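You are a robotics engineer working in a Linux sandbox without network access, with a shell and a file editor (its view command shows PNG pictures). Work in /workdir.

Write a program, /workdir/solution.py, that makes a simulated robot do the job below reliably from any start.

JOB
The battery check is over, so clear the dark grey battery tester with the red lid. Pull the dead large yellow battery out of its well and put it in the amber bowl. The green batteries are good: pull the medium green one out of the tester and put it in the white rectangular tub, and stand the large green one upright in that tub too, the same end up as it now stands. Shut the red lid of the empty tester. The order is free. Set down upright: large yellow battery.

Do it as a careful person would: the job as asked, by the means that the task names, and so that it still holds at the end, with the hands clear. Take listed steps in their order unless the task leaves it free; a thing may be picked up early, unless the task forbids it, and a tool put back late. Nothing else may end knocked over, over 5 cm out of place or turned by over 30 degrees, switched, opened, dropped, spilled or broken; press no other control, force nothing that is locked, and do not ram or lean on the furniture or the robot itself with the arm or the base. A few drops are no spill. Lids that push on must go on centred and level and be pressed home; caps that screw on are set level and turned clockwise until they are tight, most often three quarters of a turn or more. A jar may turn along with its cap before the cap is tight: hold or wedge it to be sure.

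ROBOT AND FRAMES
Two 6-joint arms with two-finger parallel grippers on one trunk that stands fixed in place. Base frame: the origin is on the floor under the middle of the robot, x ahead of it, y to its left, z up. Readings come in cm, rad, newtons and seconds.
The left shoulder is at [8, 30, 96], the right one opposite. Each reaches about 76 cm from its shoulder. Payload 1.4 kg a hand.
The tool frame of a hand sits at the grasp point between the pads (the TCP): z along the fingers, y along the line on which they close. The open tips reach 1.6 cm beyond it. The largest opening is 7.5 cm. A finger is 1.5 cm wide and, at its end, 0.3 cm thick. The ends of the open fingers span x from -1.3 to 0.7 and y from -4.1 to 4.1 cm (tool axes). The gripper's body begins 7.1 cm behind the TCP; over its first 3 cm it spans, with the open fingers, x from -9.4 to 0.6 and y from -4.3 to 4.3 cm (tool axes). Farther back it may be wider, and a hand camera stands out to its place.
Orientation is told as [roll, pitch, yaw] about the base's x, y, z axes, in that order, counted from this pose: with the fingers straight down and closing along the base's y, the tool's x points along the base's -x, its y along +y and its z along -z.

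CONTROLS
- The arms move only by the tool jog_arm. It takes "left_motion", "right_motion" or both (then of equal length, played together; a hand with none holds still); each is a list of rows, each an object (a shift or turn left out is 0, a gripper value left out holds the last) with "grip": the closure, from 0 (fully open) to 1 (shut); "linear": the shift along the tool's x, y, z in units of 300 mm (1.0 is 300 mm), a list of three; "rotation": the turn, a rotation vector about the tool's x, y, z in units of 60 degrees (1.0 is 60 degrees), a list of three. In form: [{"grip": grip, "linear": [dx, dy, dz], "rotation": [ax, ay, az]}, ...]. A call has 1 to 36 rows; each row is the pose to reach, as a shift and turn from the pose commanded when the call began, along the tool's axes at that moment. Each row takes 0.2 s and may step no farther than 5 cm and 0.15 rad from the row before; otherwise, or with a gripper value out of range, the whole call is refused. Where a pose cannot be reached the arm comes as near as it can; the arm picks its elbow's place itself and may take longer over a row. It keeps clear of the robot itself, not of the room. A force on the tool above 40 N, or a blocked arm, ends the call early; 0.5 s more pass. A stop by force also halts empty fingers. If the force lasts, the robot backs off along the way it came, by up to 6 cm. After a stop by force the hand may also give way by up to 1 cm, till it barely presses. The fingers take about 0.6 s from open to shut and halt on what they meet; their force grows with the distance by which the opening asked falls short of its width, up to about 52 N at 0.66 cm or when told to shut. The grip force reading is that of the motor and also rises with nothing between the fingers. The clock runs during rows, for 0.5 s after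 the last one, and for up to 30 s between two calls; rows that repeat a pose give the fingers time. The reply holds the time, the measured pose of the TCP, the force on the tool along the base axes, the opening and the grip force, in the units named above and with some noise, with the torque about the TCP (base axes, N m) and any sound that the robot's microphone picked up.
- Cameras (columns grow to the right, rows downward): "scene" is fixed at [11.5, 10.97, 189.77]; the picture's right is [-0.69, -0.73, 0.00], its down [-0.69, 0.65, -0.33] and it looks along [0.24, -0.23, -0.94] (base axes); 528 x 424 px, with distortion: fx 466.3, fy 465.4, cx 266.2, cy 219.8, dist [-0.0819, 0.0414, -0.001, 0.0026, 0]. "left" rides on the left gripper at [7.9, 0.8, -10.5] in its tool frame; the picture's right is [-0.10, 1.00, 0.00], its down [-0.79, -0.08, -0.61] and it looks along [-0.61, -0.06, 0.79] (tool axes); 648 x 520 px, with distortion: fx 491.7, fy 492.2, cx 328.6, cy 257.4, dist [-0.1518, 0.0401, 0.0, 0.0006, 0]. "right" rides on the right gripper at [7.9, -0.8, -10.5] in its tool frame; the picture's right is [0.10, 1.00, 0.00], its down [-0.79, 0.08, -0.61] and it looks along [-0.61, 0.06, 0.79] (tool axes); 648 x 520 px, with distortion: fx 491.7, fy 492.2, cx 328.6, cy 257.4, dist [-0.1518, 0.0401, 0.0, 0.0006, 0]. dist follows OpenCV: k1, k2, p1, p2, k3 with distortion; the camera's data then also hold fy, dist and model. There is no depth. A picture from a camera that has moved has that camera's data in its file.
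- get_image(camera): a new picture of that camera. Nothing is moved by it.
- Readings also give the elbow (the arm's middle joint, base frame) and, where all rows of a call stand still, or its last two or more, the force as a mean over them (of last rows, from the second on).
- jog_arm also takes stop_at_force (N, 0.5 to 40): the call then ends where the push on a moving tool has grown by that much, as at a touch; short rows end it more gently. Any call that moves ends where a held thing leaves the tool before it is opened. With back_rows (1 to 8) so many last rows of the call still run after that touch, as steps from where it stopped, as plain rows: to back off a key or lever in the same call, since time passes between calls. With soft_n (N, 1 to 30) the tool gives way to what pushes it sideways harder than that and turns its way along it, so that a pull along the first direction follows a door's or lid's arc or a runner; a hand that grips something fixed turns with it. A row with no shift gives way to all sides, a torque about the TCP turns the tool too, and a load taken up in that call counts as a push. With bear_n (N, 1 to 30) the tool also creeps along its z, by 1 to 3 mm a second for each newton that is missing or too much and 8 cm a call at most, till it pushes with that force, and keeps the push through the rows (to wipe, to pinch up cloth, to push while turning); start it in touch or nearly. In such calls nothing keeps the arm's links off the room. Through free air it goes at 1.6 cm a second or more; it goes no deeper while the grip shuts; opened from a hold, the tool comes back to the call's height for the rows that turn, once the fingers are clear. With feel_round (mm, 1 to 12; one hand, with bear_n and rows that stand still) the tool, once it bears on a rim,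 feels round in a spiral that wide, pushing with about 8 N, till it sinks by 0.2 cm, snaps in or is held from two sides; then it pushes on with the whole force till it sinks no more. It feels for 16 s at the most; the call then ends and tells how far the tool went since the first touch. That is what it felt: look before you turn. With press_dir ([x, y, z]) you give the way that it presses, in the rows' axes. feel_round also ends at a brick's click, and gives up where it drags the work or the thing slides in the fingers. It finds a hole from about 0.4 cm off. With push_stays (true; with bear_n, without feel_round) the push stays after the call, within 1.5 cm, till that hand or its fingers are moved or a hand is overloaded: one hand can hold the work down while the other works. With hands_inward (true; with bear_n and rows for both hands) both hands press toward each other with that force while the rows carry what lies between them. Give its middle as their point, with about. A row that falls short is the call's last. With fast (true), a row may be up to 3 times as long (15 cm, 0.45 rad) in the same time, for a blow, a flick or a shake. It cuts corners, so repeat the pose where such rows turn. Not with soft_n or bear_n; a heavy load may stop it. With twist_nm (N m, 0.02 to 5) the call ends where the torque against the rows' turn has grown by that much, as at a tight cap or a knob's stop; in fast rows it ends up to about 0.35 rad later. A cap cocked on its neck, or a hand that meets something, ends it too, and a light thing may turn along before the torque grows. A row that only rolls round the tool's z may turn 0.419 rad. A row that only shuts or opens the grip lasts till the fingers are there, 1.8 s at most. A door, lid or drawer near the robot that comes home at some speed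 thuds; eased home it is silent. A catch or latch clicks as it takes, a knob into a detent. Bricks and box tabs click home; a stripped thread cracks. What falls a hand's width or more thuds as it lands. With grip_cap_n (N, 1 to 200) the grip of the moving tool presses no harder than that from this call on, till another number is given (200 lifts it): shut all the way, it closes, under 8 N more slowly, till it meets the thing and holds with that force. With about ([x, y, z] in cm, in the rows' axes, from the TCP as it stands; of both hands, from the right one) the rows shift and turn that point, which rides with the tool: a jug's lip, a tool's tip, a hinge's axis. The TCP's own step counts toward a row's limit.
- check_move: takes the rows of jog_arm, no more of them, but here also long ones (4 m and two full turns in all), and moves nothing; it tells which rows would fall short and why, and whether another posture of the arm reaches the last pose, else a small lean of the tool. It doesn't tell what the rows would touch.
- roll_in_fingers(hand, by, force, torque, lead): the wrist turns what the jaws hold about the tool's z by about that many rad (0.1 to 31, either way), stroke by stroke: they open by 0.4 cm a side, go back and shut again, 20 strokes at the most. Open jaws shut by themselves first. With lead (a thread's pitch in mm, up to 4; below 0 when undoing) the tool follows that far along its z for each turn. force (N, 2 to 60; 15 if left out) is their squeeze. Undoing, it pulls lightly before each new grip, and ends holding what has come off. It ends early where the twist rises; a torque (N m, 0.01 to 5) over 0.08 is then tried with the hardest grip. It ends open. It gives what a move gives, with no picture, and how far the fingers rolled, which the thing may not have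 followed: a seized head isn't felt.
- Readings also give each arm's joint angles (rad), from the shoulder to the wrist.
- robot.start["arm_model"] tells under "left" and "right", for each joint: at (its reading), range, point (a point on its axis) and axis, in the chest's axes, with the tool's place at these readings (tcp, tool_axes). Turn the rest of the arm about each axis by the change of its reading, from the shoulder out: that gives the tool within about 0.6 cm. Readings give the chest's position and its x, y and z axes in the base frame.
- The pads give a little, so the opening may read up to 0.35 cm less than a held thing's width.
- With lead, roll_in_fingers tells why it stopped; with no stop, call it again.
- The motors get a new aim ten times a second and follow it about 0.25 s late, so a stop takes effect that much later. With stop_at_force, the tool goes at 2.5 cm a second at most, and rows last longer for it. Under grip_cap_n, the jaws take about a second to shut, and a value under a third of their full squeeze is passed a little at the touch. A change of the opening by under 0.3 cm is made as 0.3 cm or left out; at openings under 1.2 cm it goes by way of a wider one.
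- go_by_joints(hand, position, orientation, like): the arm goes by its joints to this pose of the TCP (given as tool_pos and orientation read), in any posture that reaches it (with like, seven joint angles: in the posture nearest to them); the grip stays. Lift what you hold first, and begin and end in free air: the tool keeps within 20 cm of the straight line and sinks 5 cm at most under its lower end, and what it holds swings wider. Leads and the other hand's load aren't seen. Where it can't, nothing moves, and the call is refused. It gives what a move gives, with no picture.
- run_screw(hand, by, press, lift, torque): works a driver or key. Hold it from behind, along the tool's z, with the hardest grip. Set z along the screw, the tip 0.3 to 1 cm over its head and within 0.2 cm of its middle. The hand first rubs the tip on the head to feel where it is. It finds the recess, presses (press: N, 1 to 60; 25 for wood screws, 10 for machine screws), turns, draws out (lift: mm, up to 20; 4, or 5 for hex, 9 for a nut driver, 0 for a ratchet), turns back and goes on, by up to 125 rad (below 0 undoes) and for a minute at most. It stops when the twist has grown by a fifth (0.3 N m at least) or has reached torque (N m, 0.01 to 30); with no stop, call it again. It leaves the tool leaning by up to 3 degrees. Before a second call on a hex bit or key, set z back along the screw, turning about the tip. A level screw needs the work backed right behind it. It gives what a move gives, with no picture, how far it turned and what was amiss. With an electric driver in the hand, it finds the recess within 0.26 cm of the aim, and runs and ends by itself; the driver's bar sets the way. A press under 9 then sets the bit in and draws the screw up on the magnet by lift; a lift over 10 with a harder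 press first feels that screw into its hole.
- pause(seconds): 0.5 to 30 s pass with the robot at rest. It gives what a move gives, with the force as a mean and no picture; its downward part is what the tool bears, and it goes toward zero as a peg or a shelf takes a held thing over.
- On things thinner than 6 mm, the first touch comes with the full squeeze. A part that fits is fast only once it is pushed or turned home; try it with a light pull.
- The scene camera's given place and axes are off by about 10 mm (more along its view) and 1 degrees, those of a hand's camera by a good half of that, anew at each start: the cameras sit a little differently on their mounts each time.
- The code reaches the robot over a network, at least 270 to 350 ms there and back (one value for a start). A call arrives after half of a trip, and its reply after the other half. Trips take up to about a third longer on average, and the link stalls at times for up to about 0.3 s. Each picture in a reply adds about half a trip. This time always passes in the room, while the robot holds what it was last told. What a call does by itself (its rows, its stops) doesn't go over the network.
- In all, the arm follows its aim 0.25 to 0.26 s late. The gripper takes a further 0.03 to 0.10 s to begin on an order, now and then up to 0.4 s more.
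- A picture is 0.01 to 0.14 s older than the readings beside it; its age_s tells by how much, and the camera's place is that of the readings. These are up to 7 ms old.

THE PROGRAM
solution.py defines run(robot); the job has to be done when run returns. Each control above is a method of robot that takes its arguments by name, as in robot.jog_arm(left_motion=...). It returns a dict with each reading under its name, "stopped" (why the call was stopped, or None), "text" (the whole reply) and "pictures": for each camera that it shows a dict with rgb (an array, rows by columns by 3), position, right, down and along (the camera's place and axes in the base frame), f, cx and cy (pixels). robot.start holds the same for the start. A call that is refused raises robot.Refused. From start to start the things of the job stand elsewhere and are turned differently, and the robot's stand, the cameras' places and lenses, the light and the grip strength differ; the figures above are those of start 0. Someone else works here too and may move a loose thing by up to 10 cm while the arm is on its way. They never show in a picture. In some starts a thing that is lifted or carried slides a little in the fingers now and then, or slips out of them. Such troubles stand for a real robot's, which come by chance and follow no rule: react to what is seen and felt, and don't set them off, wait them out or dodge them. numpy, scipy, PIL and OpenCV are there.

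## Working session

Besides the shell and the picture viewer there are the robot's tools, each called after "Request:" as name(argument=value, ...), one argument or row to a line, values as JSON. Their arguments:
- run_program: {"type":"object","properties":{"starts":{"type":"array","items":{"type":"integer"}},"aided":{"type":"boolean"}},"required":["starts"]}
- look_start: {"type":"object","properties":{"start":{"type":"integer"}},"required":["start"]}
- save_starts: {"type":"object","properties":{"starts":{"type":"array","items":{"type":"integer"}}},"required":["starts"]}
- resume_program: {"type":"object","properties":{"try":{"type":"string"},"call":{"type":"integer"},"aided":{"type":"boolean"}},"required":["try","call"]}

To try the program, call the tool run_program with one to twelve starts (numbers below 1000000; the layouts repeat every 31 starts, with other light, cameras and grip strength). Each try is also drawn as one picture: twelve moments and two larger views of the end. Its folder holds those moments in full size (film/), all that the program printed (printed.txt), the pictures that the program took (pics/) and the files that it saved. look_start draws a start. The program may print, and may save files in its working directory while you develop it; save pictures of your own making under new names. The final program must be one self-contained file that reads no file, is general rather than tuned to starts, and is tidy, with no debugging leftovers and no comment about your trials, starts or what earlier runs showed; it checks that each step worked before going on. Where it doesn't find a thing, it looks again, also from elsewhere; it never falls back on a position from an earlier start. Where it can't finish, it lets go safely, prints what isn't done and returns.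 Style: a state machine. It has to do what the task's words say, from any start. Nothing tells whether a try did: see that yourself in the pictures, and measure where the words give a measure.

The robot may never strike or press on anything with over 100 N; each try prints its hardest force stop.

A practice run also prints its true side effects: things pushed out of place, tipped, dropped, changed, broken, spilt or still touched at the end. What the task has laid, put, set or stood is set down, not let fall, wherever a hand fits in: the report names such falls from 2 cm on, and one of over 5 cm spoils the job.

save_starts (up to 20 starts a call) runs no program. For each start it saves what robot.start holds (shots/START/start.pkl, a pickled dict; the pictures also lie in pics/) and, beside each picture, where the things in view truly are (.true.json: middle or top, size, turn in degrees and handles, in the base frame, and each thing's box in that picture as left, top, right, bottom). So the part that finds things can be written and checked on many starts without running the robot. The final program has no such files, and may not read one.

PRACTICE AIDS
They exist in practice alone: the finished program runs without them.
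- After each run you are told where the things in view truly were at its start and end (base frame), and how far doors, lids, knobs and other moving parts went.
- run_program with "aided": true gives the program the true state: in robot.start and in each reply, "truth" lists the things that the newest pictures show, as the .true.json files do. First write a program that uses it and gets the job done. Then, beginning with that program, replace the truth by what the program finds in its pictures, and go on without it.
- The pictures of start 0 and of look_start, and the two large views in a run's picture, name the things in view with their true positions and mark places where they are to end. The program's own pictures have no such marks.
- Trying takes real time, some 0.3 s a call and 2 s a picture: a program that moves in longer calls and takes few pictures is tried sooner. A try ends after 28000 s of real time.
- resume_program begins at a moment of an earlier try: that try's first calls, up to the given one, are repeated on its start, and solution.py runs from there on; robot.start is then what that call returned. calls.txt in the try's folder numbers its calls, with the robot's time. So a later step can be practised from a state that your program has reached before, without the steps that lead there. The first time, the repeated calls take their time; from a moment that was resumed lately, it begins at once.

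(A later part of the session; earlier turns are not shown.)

Request:
run_program(
  starts=[1128,1129,1130,1131,1132,1133,1135,1136,1137,1138,1139,1140],
)

```text
start 1128: the program ran to its end; ended at 289 s after 160 calls; force stops 0; side effects: none; picture: runs/093_start1128/film.png
truly, at the start (base frame, cm): large battery middle [67.0, 18.4, 95.6], turned -90.0 degrees; amber bowl middle [59.8, 36.2, 93.6], turned 165.0 degrees; medium battery middle [67.0, 14.2, 96.2], turned -90.0 degrees; battery tub middle [59.9, -11.5, 93.4], turned 116.0 degrees; large battery middle [53.4, 16.3, 94.4], turned 9.0 degrees; battery tester lid middle [70.4, 15.0, 101.3], turned to 100.0 degrees (shut 0.0, open 100.0); battery tester middle [66.2, 15.0, 95.0], turned -90.0 degrees; headlamp head middle [61.0, -53.9, 95.0], turned to 0.0 degrees (shut 0.0, open 60.0); headlamp switch middle [61.7, -54.0, 98.2], slid to -0.0 (shut 0.0, open 0.2); headlamp middle [65.4, -54.4, 95.8], turned -96.0 degrees; led candle middle [75.6, -12.7, 99.3], turned 60.0 degrees; led candle middle [74.1, 52.4, 99.4], turned 10.0 degrees; headlamp band middle [69.0, -60.7, 93.1], its own corners [[63.3, -58.0, 91.5], [64.1, -50.4, 91.5], [64.1, -50.4, 94.7], [63.3, -58.0, 94.7]], 18% lying open; bunch of bananas middle [77.8, -37.6, 107.7], turned -90.0 degrees; banana stand middle [80.2, -35.8, 106.5], turned -90.0 degrees; led candle middle [74.4, -53.5, 100.6], turned 110.0 degrees
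truly, at the end (base frame, cm): large battery middle [60.3, 35.5, 95.0], turned -73.0 degrees; amber bowl middle [59.8, 36.2, 93.6], turned 165.0 degrees; medium battery middle [58.4, -8.7, 94.3], turned -108.0 degrees; battery tub middle [59.9, -11.5, 93.4], turned 116.0 degrees; large battery middle [62.1, -14.5, 94.8], turned -20.0 degrees; battery tester lid middle [67.4, 15.3, 99.2], turned to -0.0 degrees (shut 0.0, open 100.0); headlamp switch middle [61.7, -54.0, 98.2], slid to -0.0 (shut 0.0, open 0.2); headlamp head middle [61.0, -53.9, 95.0], turned to 0.0 degrees (shut 0.0, open 60.0); tail cap middle [60.5, -70.7, 107.2], turned -160.0 degrees; short flashlight switch middle [59.9, -68.9, 95.8], slid to -0.0 (shut 0.0, open 0.2); headlamp middle [65.4, -54.4, 95.8], turned -96.0 degrees
truly, parts that move: battery tester lid turns from 0 (shut) to 100 (open) degrees: 100 at the start, -0 to 100 on the way, -0 at the end; headlamp head turns from 0 (shut) to 60 (open) degrees: 0 at the start, 0 to 0 on the way, 0 at the end; headlamp switch slides from 0 (shut) to 2 (open) mm: -0 at the start, -0 to -0 on the way, -0 at the end; two-way radio talk key slides from 0 (shut) to 2 (open) mm: -0 at the start, -0 to -0 on the way, -0 at the end; two-way radio power knob turns from 0 (shut) to 240 (open) degrees: 0 at the start, 0 to 0 on the way, 0 at the end; two-way radio weather key slides from 0 (shut) to 2 (open) mm: -0 at the start, -0 to -0 on the way, -0 at the end; two-way radio one key slides from 0 (shut) to 1 (open) mm: -0 at the start, -0 to -0 on the way, -0 at the end; two-way radio four key slides from 0 (shut) to 1 (open) mm: -0 at the start, -0 to -0 on the way, -0 at the end
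The job is done.

start 1129: the program ran to its end; ended at 353 s after 199 calls; force stops 0; side effects: none; picture: runs/093_start1129/film.png
truly, at the start (base frame, cm): large battery middle [67.0, -11.6, 95.6], turned -90.0 degrees; amber bowl middle [58.9, 18.9, 93.6], turned 4.0 degrees; medium battery middle [67.0, -15.8, 96.2], turned -90.0 degrees; battery tub middle [59.3, -38.1, 93.4], turned 66.0 degrees; large battery middle [48.0, -21.0, 94.4], turned -35.0 degrees; battery tester lid middle [70.4, -15.0, 101.3], turned to 100.0 degrees (shut 0.0, open 100.0); battery tester middle [66.2, -15.0, 95.0], turned -90.0 degrees; led candle middle [74.1, 22.4, 99.4], turned 10.0 degrees; led candle middle [75.6, -42.7, 99.3], turned 60.0 degrees; bunch of bananas middle [77.6, 41.3, 108.7], turned -90.0 degrees; banana stand middle [80.1, 40.7, 106.5], turned -90.0 degrees
truly, at the end (base frame, cm): large battery middle [59.8, 18.9, 95.0], turned -42.0 degrees; amber bowl middle [58.9, 18.9, 93.6], turned 4.0 degrees; medium battery middle [58.2, -41.1, 94.3], turned -116.0 degrees; battery tub middle [59.3, -38.1, 93.4], turned 66.0 degrees; large battery middle [61.3, -33.9, 94.8], turned -56.0 degrees; battery tester lid middle [67.4, -15.1, 99.2], turned to -0.0 degrees (shut 0.0, open 100.0)
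truly, parts that move: battery tester lid turns from 0 (shut) to 100 (open) degrees: 100 at the start, -0 to 100 on the way, -0 at the end; two-way radio talk key slides from 0 (shut) to 2 (open) mm: -0 at the start, -0 to -0 on the way, -0 at the end; two-way radio weather key slides from 0 (shut) to 2 (open) mm: -0 at the start, -0 to -0 on the way, -0 at the end; two-way radio one key slides from 0 (shut) to 1 (open) mm: -0 at the start, -0 to -0 on the way, -0 at the end; two-way radio four key slides from 0 (shut) to 1 (open) mm: -0 at the start, -0 to -0 on the way, -0 at the end; two-way radio seven key slides from 0 (shut) to 1 (open) mm: -0 at the start, -0 to -0 on the way, -0 at the end; two-way radio two key slides from 0 (shut) to 1 (open) mm: -0 at the start, -0 to -0 on the way, -0 at the end; two-way radio five key slides from 0 (shut) to 1 (open) mm: -0 at the start, -0 to -0 on the way, -0 at the end
The job is done.

start 1130: the program ran to its end; ended at 302 s after 176 calls; force stops 0; side effects: none; picture: runs/093_start1130/film.png
truly, at the start (base frame, cm): large battery middle [67.0, -1.6, 95.6], turned -90.0 degrees; amber bowl middle [55.4, 21.3, 93.6], turned 19.0 degrees; medium battery middle [67.0, -5.8, 96.2], turned -90.0 degrees; battery tub middle [52.0, -26.8, 93.4], turned -91.0 degrees; large battery middle [47.6, -8.9, 94.4], turned -1.0 degrees; battery tester lid middle [70.4, -5.0, 101.3], turned to 100.0 degrees (shut 0.0, open 100.0); battery tester middle [66.2, -5.0, 95.0], turned -90.0 degrees
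truly, at the end (base frame, cm): large battery middle [55.7, 20.1, 95.0], turned -74.0 degrees; amber bowl middle [55.4, 21.3, 93.6], turned 19.0 degrees; medium battery middle [53.1, -29.9, 94.3], turned -102.0 degrees; battery tub middle [52.1, -26.8, 93.4], turned -91.0 degrees; large battery middle [53.2, -21.8, 94.8], turned -19.0 degrees; battery tester lid middle [67.4, -5.5, 99.2], turned to -0.0 degrees (shut 0.0, open 100.0)
truly, parts that move: battery tester lid turns from 0 (shut) to 100 (open) degrees: 100 at the start, -0 to 100 on the way, -0 at the end; tap lever turns from 0 (shut) to 35 (open) degrees: 0 at the start, 0 to 0 on the way, 0 at the end
The job is done.

start 1131: the program ran to its end; ended at 369 s after 196 calls; force stops 0; side effects: none; picture: runs/093_start1131/film.png
truly, at the start (base frame, cm): large battery middle [67.0, 18.4, 95.6], turned -90.0 degrees; amber bowl middle [65.4, 34.7, 93.6], turned 4.0 degrees; medium battery middle [67.0, 14.2, 96.2], turned -90.0 degrees; battery tub middle [57.5, -13.4, 93.4], turned 123.0 degrees; large battery middle [50.3, 2.4, 94.4], turned 145.0 degrees; battery tester lid middle [70.4, 15.0, 101.3], turned to 100.0 degrees (shut 0.0, open 100.0); battery tester middle [66.2, 15.0, 95.0], turned -90.0 degrees; headlamp head middle [61.0, -53.9, 95.0], turned to 0.0 degrees (shut 0.0, open 60.0); led candle middle [75.6, -12.7, 99.3], turned 60.0 degrees; led candle middle [74.1, 52.4, 99.4], turned 10.0 degrees; bunch of bananas middle [77.8, -37.6, 107.7], turned -90.0 degrees; banana stand middle [80.2, -35.8, 106.5], turned -90.0 degrees
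truly, at the end (base frame, cm): large battery middle [66.4, 33.9, 95.0], turned -74.0 degrees; amber bowl middle [65.4, 34.7, 93.6], turned 3.0 degrees; medium battery middle [59.3, -18.0, 94.3], turned -109.0 degrees; battery tub middle [60.4, -21.4, 93.4], turned 122.0 degrees; large battery middle [63.9, -24.6, 94.8], turned 113.0 degrees; battery tester lid middle [67.4, 15.1, 99.2], turned to -0.0 degrees (shut 0.0, open 100.0); headlamp switch middle [61.7, -54.0, 98.2], slid to -0.0 (shut 0.0, open 0.2); headlamp head middle [61.0, -53.9, 95.0], turned to 0.0 degrees (shut 0.0, open 60.0); tail cap middle [60.5, -70.7, 107.2], turned -160.0 degrees; headlamp middle [65.4, -54.4, 95.8], turned -96.0 degrees; short flashlight switch middle [59.9, -68.9, 95.8], slid to -0.0 (shut 0.0, open 0.2)
truly, parts that move: battery tester lid turns from 0 (shut) to 100 (open) degrees: 100 at the start, -0 to 100 on the way, -0 at the end; headlamp head turns from 0 (shut) to 60 (open) degrees: 0 at the start, 0 to 0 on the way, 0 at the end; short flashlight switch slides from 0 (shut) to 2 (open) mm: -0 at the start, -0 to -0 on the way, -0 at the end; two-way radio power knob turns from 0 (shut) to 240 (open) degrees: 0 at the start, 0 to 0 on the way, 0 at the end; two-way radio zero key slides from 0 (shut) to 1 (open) mm: -0 at the start, -0 to -0 on the way, -0 at the end; two-way radio nine key slides from 0 (shut) to 1 (open) mm: -0 at the start, -0 to -0 on the way, -0 at the end; tap lever turns from 0 (shut) to 35 (open) degrees: 0 at the start, 0 to 0 on the way, 0 at the end; soap pump head slides from 0 (shut) to 14 (open) mm: -0 at the start, -0 to -0 on the way, -0 at the end
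The job is done.

start 1132: the program ran to its end; ended at 255 s after 146 calls; force stops 0; side effects: none; picture: runs/093_start1132/film.png
truly, at the start (base frame, cm): large battery middle [52.0, 13.4, 95.6], turned -90.0 degrees; amber bowl middle [49.4, 32.0, 93.6], turned -177.0 degrees; medium battery middle [52.0, 9.2, 96.2], turned -90.0 degrees; battery tub middle [38.6, -20.2, 93.4], turned 111.0 degrees; large battery middle [43.2, 9.0, 94.4], turned -85.0 degrees; battery tester lid middle [55.4, 10.0, 101.3], turned to 100.0 degrees (shut 0.0, open 100.0); headlamp switch middle [46.7, -59.0, 98.2], slid to -0.0 (shut 0.0, open 0.2); headlamp head middle [46.0, -58.9, 95.0], turned to 0.0 degrees (shut 0.0, open 60.0); battery tester middle [51.2, 10.0, 95.0], turned -90.0 degrees; headlamp middle [50.4, -59.4, 95.8], turned -96.0 degrees; led candle middle [59.1, 47.4, 99.4], turned 10.0 degrees; headlamp band middle [54.0, -65.7, 93.1], its own corners [[48.3, -63.0, 91.5], [49.1, -55.4, 91.5], [49.1, -55.4, 94.7], [48.3, -63.0, 94.7]], 18% lying open; led candle middle [59.4, -58.5, 100.6], turned 110.0 degrees; bunch of bananas middle [62.8, -42.6, 107.7], turned -90.0 degrees; banana stand middle [65.2, -40.8, 106.5], turned -90.0 degrees
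truly, at the end (base frame, cm): large battery middle [50.5, 30.9, 95.0], turned -78.0 degrees; amber bowl middle [49.4, 32.0, 93.6], turned -177.0 degrees; medium battery middle [37.9, -16.9, 94.3], turned -131.0 degrees; battery tub middle [38.7, -20.2, 93.4], turned 111.0 degrees; large battery middle [41.9, -22.3, 94.8], turned -123.0 degrees; battery tester lid middle [52.1, 10.3, 99.2], turned to -0.0 degrees (shut 0.0, open 100.0); headlamp switch middle [46.7, -59.0, 98.2], slid to -0.0 (shut 0.0, open 0.2); headlamp head middle [46.0, -58.9, 95.0], turned to 0.0 degrees (shut 0.0, open 60.0); headlamp middle [50.4, -59.4, 95.8], turned -96.0 degrees; led candle middle [59.1, 47.4, 99.4], turned 10.0 degrees; led candle middle [59.4, -58.5, 100.6], turned 110.0 degrees; bunch of bananas middle [62.8, -42.6, 107.7], turned -90.0 degrees; headlamp band middle [54.0, -65.7, 93.1], its own corners [[48.3, -63.0, 91.5], [49.1, -55.4, 91.5], [49.1, -55.4, 94.7], [48.3, -63.0, 94.7]], 18% lying open; short flashlight middle [45.5, -75.7, 98.8], turned -160.0 degrees; banana stand middle [65.2, -40.8, 106.5], turned -90.0 degrees; battery tester middle [50.5, 10.3, 95.0], turned -89.0 degrees
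truly, parts that move: battery tester lid turns from 0 (shut) to 100 (open) degrees: 100 at the start, -0 to 100 on the way, -0 at the end; headlamp switch slides from 0 (shut) to 2 (open) mm: -0 at the start, -0 to -0 on the way, -0 at the end; headlamp head turns from 0 (shut) to 60 (open) degrees: 0 at the start, 0 to 0 on the way, 0 at the end; two-way radio weather key slides from 0 (shut) to 2 (open) mm: -0 at the start, -0 to -0 on the way, -0 at the end; two-way radio eight key slides from 0 (shut) to 1 (open) mm: -0 at the start, -0 to -0 on the way, -0 at the end; two-way radio seven key slides from 0 (shut) to 1 (open) mm: -0 at the start, -0 to -0 on the way, -0 at the end; two-way radio four key slides from 0 (shut) to 1 (open) mm: -0 at the start, -0 to -0 on the way, -0 at the end; tap lever turns from 0 (shut) to 35 (open) degrees: 0 at the start, 0 to 0 on the way, 0 at the end
The job is done.

start 1133: the program ran to its end; ended at 266 s after 149 calls; force stops 0; side effects: none; picture: runs/093_start1133/film.png
truly, at the start (base frame, cm): large battery middle [52.0, 3.4, 95.6], turned -90.0 degrees; amber bowl middle [38.9, 27.3, 93.6], turned -99.0 degrees; medium battery middle [52.0, -0.8, 96.2], turned -90.0 degrees; battery tub middle [42.0, -29.1, 93.4], turned 96.0 degrees; large battery middle [48.0, -13.2, 94.4], turned -109.0 degrees; battery tester lid middle [55.4, 0.0, 101.3], turned to 100.0 degrees (shut 0.0, open 100.0); led candle middle [59.1, 37.4, 99.4], turned 10.0 degrees; headlamp head middle [46.0, -68.9, 95.0], turned to 0.0 degrees (shut 0.0, open 60.0); headlamp middle [50.4, -69.4, 95.8], turned -96.0 degrees; battery tester middle [51.2, 0.0, 95.0], turned -90.0 degrees; bunch of bananas middle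 [62.8, -52.6, 107.7], turned -90.0 degrees; bunch of bananas middle [62.6, 56.3, 108.7], turned -90.0 degrees; led candle middle [60.6, -27.7, 99.3], turned 60.0 degrees; headlamp band middle [54.0, -75.7, 93.1], its own corners [[48.3, -73.0, 91.5], [49.1, -65.4, 91.5], [49.1, -65.4, 94.7], [48.3, -73.0, 94.7]], 18% lying open; banana stand middle [65.2, -50.8, 106.5], turned -90.0 degrees; banana stand middle [65.1, 55.7, 106.5], turned -90.0 degrees
truly, at the end (base frame, cm): large battery middle [40.0, 26.2, 95.0], turned -85.0 degrees; amber bowl middle [38.9, 27.3, 93.6], turned -99.0 degrees; medium battery middle [42.3, -24.5, 94.3], turned -95.0 degrees; battery tub middle [42.0, -29.1, 93.4], turned 96.0 degrees; large battery middle [43.2, -32.5, 94.8], turned -176.0 degrees; battery tester lid middle [52.5, 0.2, 99.2], turned to -0.0 degrees (shut 0.0, open 100.0); headlamp switch middle [46.7, -69.0, 98.2], slid to -0.0 (shut 0.0, open 0.2); led candle middle [59.1, 37.4, 99.4], turned 10.0 degrees; headlamp head middle [46.0, -68.9, 95.0], turned to 0.0 degrees (shut 0.0, open 60.0); bunch of bananas middle [62.8, -52.6, 107.7], turned -90.0 degrees; led candle middle [60.6, -27.7, 99.3], turned 60.0 degrees; headlamp middle [50.4, -69.4, 95.8], turned -96.0 degrees; bunch of bananas middle [62.6, 56.3, 108.7], turned -90.0 degrees; banana stand middle [65.2, -50.8, 106.5], turned -90.0 degrees; led candle middle [59.4, -68.5, 100.6], turned 110.0 degrees; banana stand middle [65.1, 55.7, 106.5], turned -90.0 degrees
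truly, parts that move: battery tester lid turns from 0 (shut) to 100 (open) degrees: 100 at the start, -0 to 100 on the way, -0 at the end; headlamp head turns from 0 (shut) to 60 (open) degrees: 0 at the start, 0 to 0 on the way, 0 at the end; two-way radio weather key slides from 0 (shut) to 2 (open) mm: -0 at the start, -0 to -0 on the way, -0 at the end; two-way radio talk key slides from 0 (shut) to 2 (open) mm: -0 at the start, -0 to -0 on the way, -0 at the end; two-way radio one key slides from 0 (shut) to 1 (open) mm: -0 at the start, -0 to -0 on the way, -0 at the end; two-way radio two key slides from 0 (shut) to 1 (open) mm: -0 at the start, -0 to -0 on the way, -0 at the end; two-way radio four key slides from 0 (shut) to 1 (open) mm: -0 at the start, -0 to -0 on the way, -0 at the end; two-way radio seven key slides from 0 (shut) to 1 (open) mm: -0 at the start, -0 to -0 on the way, -0 at the end
The job is done.

start 1135: the program ran to its end; ended at 376 s after 201 calls; force stops 0; side effects: none; picture: runs/093_start1135/film.png
truly, at the start (base frame, cm): large battery middle [67.0, 18.4, 95.6], turned -90.0 degrees; amber bowl middle [65.1, 34.1, 93.6], turned 91.0 degrees; medium battery middle [67.0, 14.2, 96.2], turned -90.0 degrees; battery tub middle [57.4, -16.7, 93.4], turned 96.0 degrees; large battery middle [54.1, 6.6, 94.4], turned -28.0 degrees; battery tester lid middle [70.4, 15.0, 101.3], turned to 100.0 degrees (shut 0.0, open 100.0); battery tester middle [66.2, 15.0, 95.0], turned -90.0 degrees; headlamp head middle [61.0, -53.9, 95.0], turned to 0.0 degrees (shut 0.0, open 60.0); headlamp switch middle [61.7, -54.0, 98.2], slid to -0.0 (shut 0.0, open 0.2); headlamp middle [65.4, -54.4, 95.8], turned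 -96.0 degrees; led candle middle [75.6, -12.7, 99.3], turned 60.0 degrees; headlamp band middle [69.0, -60.7, 93.1], its own corners [[63.3, -58.0, 91.5], [64.1, -50.4, 91.5], [64.1, -50.4, 94.7], [63.3, -58.0, 94.7]], 18% lying open; led candle middle [74.1, 52.4, 99.4], turned 10.0 degrees; bunch of bananas middle [77.8, -37.6, 107.7], turned -90.0 degrees; banana stand middle [80.2, -35.8, 106.5], turned -90.0 degrees; led candle middle [74.4, -53.5, 100.6], turned 110.0 degrees
truly, at the end (base frame, cm): large battery middle [66.3, 33.7, 95.0], turned -76.0 degrees; amber bowl middle [65.1, 34.1, 93.6], turned 91.0 degrees; medium battery middle [58.5, -20.8, 94.3], turned -129.0 degrees; battery tub middle [57.4, -16.7, 93.4], turned 96.0 degrees; large battery middle [57.7, -12.8, 94.8], turned -46.0 degrees; battery tester lid middle [67.2, 15.1, 99.2], turned to -0.0 degrees (shut 0.0, open 100.0); headlamp switch middle [61.7, -54.0, 98.2], slid to -0.0 (shut 0.0, open 0.2); headlamp head middle [61.0, -53.9, 95.0], turned to 0.0 degrees (shut 0.0, open 60.0); tail cap middle [60.5, -70.7, 107.2], turned -160.0 degrees; short flashlight switch middle [59.9, -68.9, 95.8], slid to -0.0 (shut 0.0, open 0.2)
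truly, parts that move: battery tester lid turns from 0 (shut) to 100 (open) degrees: 100 at the start, -0 to 100 on the way, -0 at the end; headlamp head turns from 0 (shut) to 60 (open) degrees: 0 at the start, 0 to 0 on the way, 0 at the end; headlamp switch slides from 0 (shut) to 2 (open) mm: -0 at the start, -0 to -0 on the way, -0 at the end; two-way radio power knob turns from 0 (shut) to 240 (open) degrees: 0 at the start, 0 to 0 on the way, 0 at the end; two-way radio weather key slides from 0 (shut) to 2 (open) mm: -0 at the start, -0 to -0 on the way, -0 at the end; two-way radio one key slides from 0 (shut) to 1 (open) mm: -0 at the start, -0 to -0 on the way, -0 at the end; two-way radio four key slides from 0 (shut) to 1 (open) mm: -0 at the start, -0 to -0 on the way, -0 at the end; two-way radio seven key slides from 0 (shut) to 1 (open) mm: -0 at the start, -0 to -0 on the way, -0 at the end
The job is done.

start 1136: the program ran to its end; ended at 352 s after 198 calls; force stops 0; side effects: none; picture: runs/093_start1136/film.png
truly, at the start (base frame, cm): large battery middle [67.0, 18.4, 95.6], turned -90.0 degrees; amber bowl middle [67.1, 34.3, 93.6], turned 75.0 degrees; medium battery middle [67.0, 14.2, 96.2], turned -90.0 degrees; battery tub middle [56.6, -17.4, 93.4], turned 67.0 degrees; large battery middle [58.5, 7.2, 94.4], turned 5.0 degrees; battery tester lid middle [70.4, 15.0, 101.3], turned to 100.0 degrees (shut 0.0, open 100.0); battery tester middle [66.2, 15.0, 95.0], turned -90.0 degrees; headlamp head middle [61.0, -53.9, 95.0], turned to 0.0 degrees (shut 0.0, open 60.0); led candle middle [74.1, 52.4, 99.4], turned 10.0 degrees; headlamp middle [65.4, -54.4, 95.8], turned -96.0 degrees
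truly, at the end (base frame, cm): large battery middle [67.0, 35.1, 95.0], turned -74.0 degrees; amber bowl middle [67.1, 34.3, 93.6], turned 75.0 degrees; medium battery middle [55.9, -20.2, 94.3], turned -148.0 degrees; battery tub middle [56.6, -17.4, 93.4], turned 67.0 degrees; large battery middle [59.8, -13.1, 94.8], turned -32.0 degrees; battery tester lid middle [67.3, 15.2, 99.2], turned to -0.0 degrees (shut 0.0, open 100.0); headlamp switch middle [61.7, -54.0, 98.2], slid to -0.0 (shut 0.0, open 0.2); headlamp head middle [61.0, -53.9, 95.0], turned to 0.0 degrees (shut 0.0, open 60.0); tail cap middle [60.5, -70.7, 107.2], turned -160.0 degrees; headlamp middle [65.4, -54.4, 95.8], turned -96.0 degrees; short flashlight switch middle [59.9, -68.9, 95.8], slid to -0.0 (shut 0.0, open 0.2); short flashlight middle [60.5, -70.7, 98.8], turned -160.0 degrees
truly, parts that move: battery tester lid turns from 0 (shut) to 100 (open) degrees: 100 at the start, -0 to 100 on the way, -0 at the end; headlamp head turns from 0 (shut) to 60 (open) degrees: 0 at the start, 0 to 0 on the way, 0 at the end; two-way radio talk key slides from 0 (shut) to 2 (open) mm: -0 at the start, -0 to -0 on the way, -0 at the end; two-way radio weather key slides from 0 (shut) to 2 (open) mm: -0 at the start, -0 to -0 on the way, -0 at the end; two-way radio one key slides from 0 (shut) to 1 (open) mm: -0 at the start, -0 to -0 on the way, -0 at the end; two-way radio four key slides from 0 (shut) to 1 (open) mm: -0 at the start, -0 to -0 on the way, -0 at the end; two-way radio seven key slides from 0 (shut) to 1 (open) mm: -0 at the start, -0 to -0 on the way, -0 at the end; two-way radio two key slides from 0 (shut) to 1 (open) mm: -0 at the start, -0 to -0 on the way, -0 at the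 end
The job is done.

start 1137: the program ran to its end; ended at 246 s after 139 calls; force stops 0; side effects: none; picture: runs/093_start1137/film.png
truly, at the start (base frame, cm): large battery middle [52.0, 13.4, 95.6], turned -90.0 degrees; amber bowl middle [46.3, 32.0, 93.6], turned -93.0 degrees; medium battery middle [52.0, 9.2, 96.2], turned -90.0 degrees; battery tub middle [39.7, -24.9, 93.4], turned -14.0 degrees; large battery middle [46.1, -6.0, 94.4], turned -60.0 degrees; battery tester lid middle [55.4, 10.0, 101.3], turned to 100.0 degrees (shut 0.0, open 100.0); headlamp head middle [46.0, -58.9, 95.0], turned to 0.0 degrees (shut 0.0, open 60.0); battery tester middle [51.2, 10.0, 95.0], turned -90.0 degrees; headlamp middle [50.4, -59.4, 95.8], turned -96.0 degrees; led candle middle [59.1, 47.4, 99.4], turned 10.0 degrees; headlamp band middle [54.0, -65.7, 93.1], its own corners [[48.3, -63.0, 91.5], [49.1, -55.4, 91.5], [49.1, -55.4, 94.7], [48.3, -63.0, 94.7]], 18% lying open; led candle middle [59.4, -58.5, 100.6], turned 110.0 degrees; bunch of bananas middle [62.8, -42.6, 107.7], turned -90.0 degrees; banana stand middle [65.2, -40.8, 106.5], turned -90.0 degrees
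truly, at the end (base frame, cm): large battery middle [47.5, 30.2, 95.0], turned -78.0 degrees; amber bowl middle [46.3, 32.0, 93.6], turned -93.0 degrees; medium battery middle [37.7, -21.6, 94.3], turned -156.0 degrees; battery tub middle [39.7, -24.9, 93.4], turned -14.0 degrees; large battery middle [45.6, -24.5, 94.8], turned -85.0 degrees; battery tester lid middle [52.3, 10.0, 99.2], turned to -0.0 degrees (shut 0.0, open 100.0); headlamp switch middle [46.7, -59.0, 98.2], slid to -0.0 (shut 0.0, open 0.2); headlamp head middle [46.0, -58.9, 95.0], turned to 0.0 degrees (shut 0.0, open 60.0); headlamp middle [50.4, -59.4, 95.8], turned -96.0 degrees; led candle middle [59.1, 47.4, 99.4], turned 10.0 degrees; bunch of bananas middle [62.8, -42.6, 107.7], turned -90.0 degrees; led candle middle [59.4, -58.5, 100.6], turned 110.0 degrees; headlamp band middle [54.0, -65.7, 93.1], its own corners [[48.3, -63.0, 91.5], [49.1, -55.4, 91.5], [49.1, -55.4, 94.7], [48.3, -63.0, 94.7]], 18% lying open; short flashlight middle [45.5, -75.7, 98.8], turned -160.0 degrees; banana stand middle [65.2, -40.8, 106.5], turned -90.0 degrees; led candle middle [60.6, -17.7, 99.3], turned 60.0 degrees
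truly, parts that move: battery tester lid turns from 0 (shut) to 100 (open) degrees: 100 at the start, -0 to 100 on the way, -0 at the end; headlamp head turns from 0 (shut) to 60 (open) degrees: 0 at the start, 0 to 0 on the way, 0 at the end; two-way radio weather key slides from 0 (shut) to 2 (open) mm: -0 at the start, -0 to -0 on the way, -0 at the end; two-way radio eight key slides from 0 (shut) to 1 (open) mm: -0 at the start, -0 to -0 on the way, -0 at the end; two-way radio nine key slides from 0 (shut) to 1 (open) mm: -0 at the start, -0 to -0 on the way, -0 at the end; tap lever turns from 0 (shut) to 35 (open) degrees: 0 at the start, 0 to 0 on the way, 0 at the end; headlamp switch slides from 0 (shut) to 2 (open) mm: -0 at the start, -0 to -0 on the way, -0 at the end; short flashlight switch slides from 0 (shut) to 2 (open) mm: -0 at the start, -0 to -0 on the way, -0 at the end
The job is done.

start 1138: the program ran to its end; ended at 355 s after 195 calls; force stops 0; side effects: none; picture: runs/093_start1138/film.png
truly, at the start (base frame, cm): large battery middle [67.0, 18.4, 95.6], turned -90.0 degrees; amber bowl middle [65.7, 34.3, 93.6], turned -100.0 degrees; medium battery middle [67.0, 14.2, 96.2], turned -90.0 degrees; battery tub middle [56.4, -19.6, 93.4], turned 159.0 degrees; large battery middle [47.6, 10.7, 94.4], turned 9.0 degrees; battery tester lid middle [70.4, 15.0, 101.3], turned to 100.0 degrees (shut 0.0, open 100.0); battery tester middle [66.2, 15.0, 95.0], turned -90.0 degrees; led candle middle [74.1, 52.4, 99.4], turned 10.0 degrees
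truly, at the end (base frame, cm): large battery middle [66.5, 33.4, 95.0], turned -75.0 degrees; amber bowl middle [65.7, 34.3, 93.6], turned -100.0 degrees; medium battery middle [54.3, -19.0, 94.3], turned -120.0 degrees; battery tub middle [56.4, -19.6, 93.4], turned 159.0 degrees; large battery middle [61.2, -20.6, 94.8], turned 5.0 degrees; battery tester lid middle [67.3, 15.0, 99.2], turned to 0.0 degrees (shut 0.0, open 100.0); headlamp switch middle [61.7, -54.0, 98.2], slid to -0.0 (shut 0.0, open 0.2); headlamp head middle [61.0, -53.9, 95.0], turned to 0.0 degrees (shut 0.0, open 60.0); tail cap middle [60.5, -70.7, 107.2], turned -160.0 degrees; headlamp middle [65.4, -54.4, 95.8], turned -96.0 degrees; short flashlight switch middle [59.9, -68.9, 95.8], slid to -0.0 (shut 0.0, open 0.2)
truly, parts that move: battery tester lid turns from 0 (shut) to 100 (open) degrees: 100 at the start, 0 to 100 on the way, 0 at the end; headlamp head turns from 0 (shut) to 60 (open) degrees: 0 at the start, 0 to 0 on the way, 0 at the end; two-way radio talk key slides from 0 (shut) to 2 (open) mm: -0 at the start, -0 to -0 on the way, -0 at the end; two-way radio power knob turns from 0 (shut) to 240 (open) degrees: 0 at the start, 0 to 0 on the way, 0 at the end; two-way radio seven key slides from 0 (shut) to 1 (open) mm: -0 at the start, -0 to -0 on the way, -0 at the end; tap lever turns from 0 (shut) to 35 (open) degrees: 0 at the start, 0 to 0 on the way, 0 at the end; soap pump head slides from 0 (shut) to 14 (open) mm: -0 at the start, -0 to -0 on the way, -0 at the end; two-way radio weather key slides from 0 (shut) to 2 (open) mm: -0 at the start, -0 to -0 on the way, -0 at the end
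reach: the large green battery has moved
The job is done.

start 1139: the program ran to its end; ended at 254 s after 144 calls; force stops 0; side effects: none; picture: runs/093_start1139/film.png
truly, at the start (base frame, cm): large battery middle [52.0, 13.4, 95.6], turned -90.0 degrees; amber bowl middle [51.6, 28.3, 93.6], turned 89.0 degrees; medium battery middle [52.0, 9.2, 96.2], turned -90.0 degrees; battery tub middle [44.2, -8.8, 93.4], turned 91.0 degrees; large battery middle [36.3, 16.3, 94.4], turned 145.0 degrees; battery tester lid middle [55.4, 10.0, 101.3], turned to 100.0 degrees (shut 0.0, open 100.0); headlamp head middle [46.0, -58.9, 95.0], turned to 0.0 degrees (shut 0.0, open 60.0); battery tester middle [51.2, 10.0, 95.0], turned -90.0 degrees; headlamp middle [50.4, -59.4, 95.8], turned -96.0 degrees; led candle middle [59.1, 47.4, 99.4], turned 10.0 degrees; headlamp band middle [54.0, -65.7, 93.1], its own corners [[48.3, -63.0, 91.5], [49.1, -55.4, 91.5], [49.1, -55.4, 94.7], [48.3, -63.0, 94.7]], 18% lying open; led candle middle [59.4, -58.5, 100.6], turned 110.0 degrees; bunch of bananas middle [62.8, -42.6, 107.7], turned -90.0 degrees; banana stand middle [65.2, -40.8, 106.5], turned -90.0 degrees
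truly, at the end (base frame, cm): large battery middle [52.4, 27.1, 95.0], turned -83.0 degrees; amber bowl middle [51.6, 28.3, 93.6], turned 89.0 degrees; medium battery middle [44.3, -12.8, 94.3], turned -101.0 degrees; battery tub middle [44.2, -8.8, 93.4], turned 91.0 degrees; large battery middle [44.5, -3.8, 94.8], turned 122.0 degrees; battery tester lid middle [52.5, 10.2, 99.2], turned to -0.0 degrees (shut 0.0, open 100.0); headlamp switch middle [46.7, -59.0, 98.2], slid to -0.0 (shut 0.0, open 0.2); headlamp head middle [46.0, -58.9, 95.0], turned to 0.0 degrees (shut 0.0, open 60.0); headlamp middle [50.4, -59.4, 95.8], turned -96.0 degrees; led candle middle [59.1, 47.4, 99.4], turned 10.0 degrees; led candle middle [59.4, -58.5, 100.6], turned 110.0 degrees; bunch of bananas middle [62.8, -42.6, 107.7], turned -90.0 degrees; headlamp band middle [54.0, -65.7, 93.1], its own corners [[48.3, -63.0, 91.5], [49.1, -55.4, 91.5], [49.1, -55.4, 94.7], [48.3, -63.0, 94.7]], 18% lying open; short flashlight middle [45.5, -75.7, 98.8], turned -160.0 degrees; banana stand middle [65.2, -40.8, 106.5], turned -90.0 degrees; battery tester middle [50.9, 10.2, 95.0], turned -89.0 degrees
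truly, parts that move: battery tester lid turns from 0 (shut) to 100 (open) degrees: 100 at the start, -0 to 100 on the way, -0 at the end; headlamp head turns from 0 (shut) to 60 (open) degrees: 0 at the start, 0 to 0 on the way, 0 at the end; tap lever turns from 0 (shut) to 35 (open) degrees: 0 at the start, 0 to 0 on the way, 0 at the end; soap pump head slides from 0 (shut) to 14 (open) mm: -0 at the start, -0 to -0 on the way, -0 at the end; two-way radio weather key slides from 0 (shut) to 2 (open) mm: -0 at the start, -0 to -0 on the way, -0 at the end; two-way radio one key slides from 0 (shut) to 1 (open) mm: -0 at the start, -0 to -0 on the way, -0 at the end; two-way radio four key slides from 0 (shut) to 1 (open) mm: -0 at the start, -0 to -0 on the way, -0 at the end; two-way radio seven key slides from 0 (shut) to 1 (open) mm: -0 at the start, -0 to -0 on the way, -0 at the end
The job is done.

start 1140: the program ran to its end; ended at 394 s after 211 calls; force stops 0; side effects: none; picture: runs/093_start1140/film.png
truly, at the start (base frame, cm): large battery middle [67.0, 18.4, 95.6], turned -90.0 degrees; amber bowl middle [70.3, 33.7, 93.6], turned -3.0 degrees; medium battery middle [67.0, 14.2, 96.2], turned -90.0 degrees; battery tub middle [54.6, -16.4, 93.4], turned -75.0 degrees; large battery middle [49.2, -0.8, 94.4], turned -87.0 degrees; battery tester lid middle [70.4, 15.0, 101.3], turned to 100.0 degrees (shut 0.0, open 100.0); battery tester middle [66.2, 15.0, 95.0], turned -90.0 degrees; headlamp head middle [61.0, -53.9, 95.0], turned to 0.0 degrees (shut 0.0, open 60.0); led candle middle [74.1, 52.4, 99.4], turned 10.0 degrees; headlamp middle [65.4, -54.4, 95.8], turned -96.0 degrees
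truly, at the end (base frame, cm): large battery middle [69.2, 32.4, 95.0], turned -75.0 degrees; amber bowl middle [70.3, 33.7, 93.6], turned -3.0 degrees; medium battery middle [56.5, -19.3, 94.3], turned -128.0 degrees; battery tub middle [54.7, -16.4, 93.4], turned -75.0 degrees; large battery middle [54.0, -11.4, 94.8], turned -108.0 degrees; battery tester lid middle [67.3, 15.1, 99.2], turned to -0.0 degrees (shut 0.0, open 100.0); headlamp switch middle [61.7, -54.0, 98.2], slid to -0.0 (shut 0.0, open 0.2); headlamp head middle [61.0, -53.9, 95.0], turned to 0.0 degrees (shut 0.0, open 60.0)
truly, parts that move: battery tester lid turns from 0 (shut) to 100 (open) degrees: 100 at the start, -0 to 100 on the way, -0 at the end; headlamp head turns from 0 (shut) to 60 (open) degrees: 0 at the start, 0 to 0 on the way, 0 at the end; two-way radio weather key slides from 0 (shut) to 2 (open) mm: -0 at the start, -0 to -0 on the way, -0 at the end; two-way radio one key slides from 0 (shut) to 1 (open) mm: -0 at the start, -0 to -0 on the way, -0 at the end; two-way radio four key slides from 0 (shut) to 1 (open) mm: -0 at the start, -0 to -0 on the way, -0 at the end; two-way radio two key slides from 0 (shut) to 1 (open) mm: -0 at the start, -0 to -0 on the way, -0 at the end; two-way radio seven key slides from 0 (shut) to 1 (open) mm: -0 at the start, -0 to -0 on the way, -0 at the end; tap lever turns from 0 (shut) to 35 (open) degrees: 0 at the start, 0 to 0 on the way, 0 at the end
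lift: the medium green battery has slid in the fingers
The job is done.
```

```bash
cd /workdir && python3 dev/endshots.py 093 v/ends093.png 1128:53.4,16.3:62.1,-14.5 1129:48,-21:61.3,-33.9 1130:47.6,-8.9:53.2,-21.8 1131:50.3,2.4:63.9,-24.6 1132:43.2,9:41.9,-22.3 1133:48,-13.2:43.2,-32.5 1135:54.1,6.6:57.7,-12.8 1136:58.5,7.2:59.8,-13.1 1137:46.1,-6:45.6,-24.5 1138:47.6,10.7:61.2,-20.6 1139:36.3,16.3:44.5,-3.8 1140:49.2,-0.8:54,-11.4
python3 - <<'E'
import glob,cv2,numpy as np
fs=sorted(glob.glob('/workdir/runs/093_start1131/pics/*_scene.png'))[:9]
ims=[]
for f in fs:
    im=cv2.imread(f); im=cv2.resize(im,(440,353)); cv2.putText(im,f.split('/')[-1][:3],(4,20),0,0.7,(255,0,255),2); ims.append(im)
while len(ims)%3: ims.append(ims[0]*0)
cv2.imwrite('/workdir/v/s1131.png',np.vstack([np.hstack(ims[i:i+3]) for i in range(0,len(ims),3)]))
E
```

```text
(no output)
```

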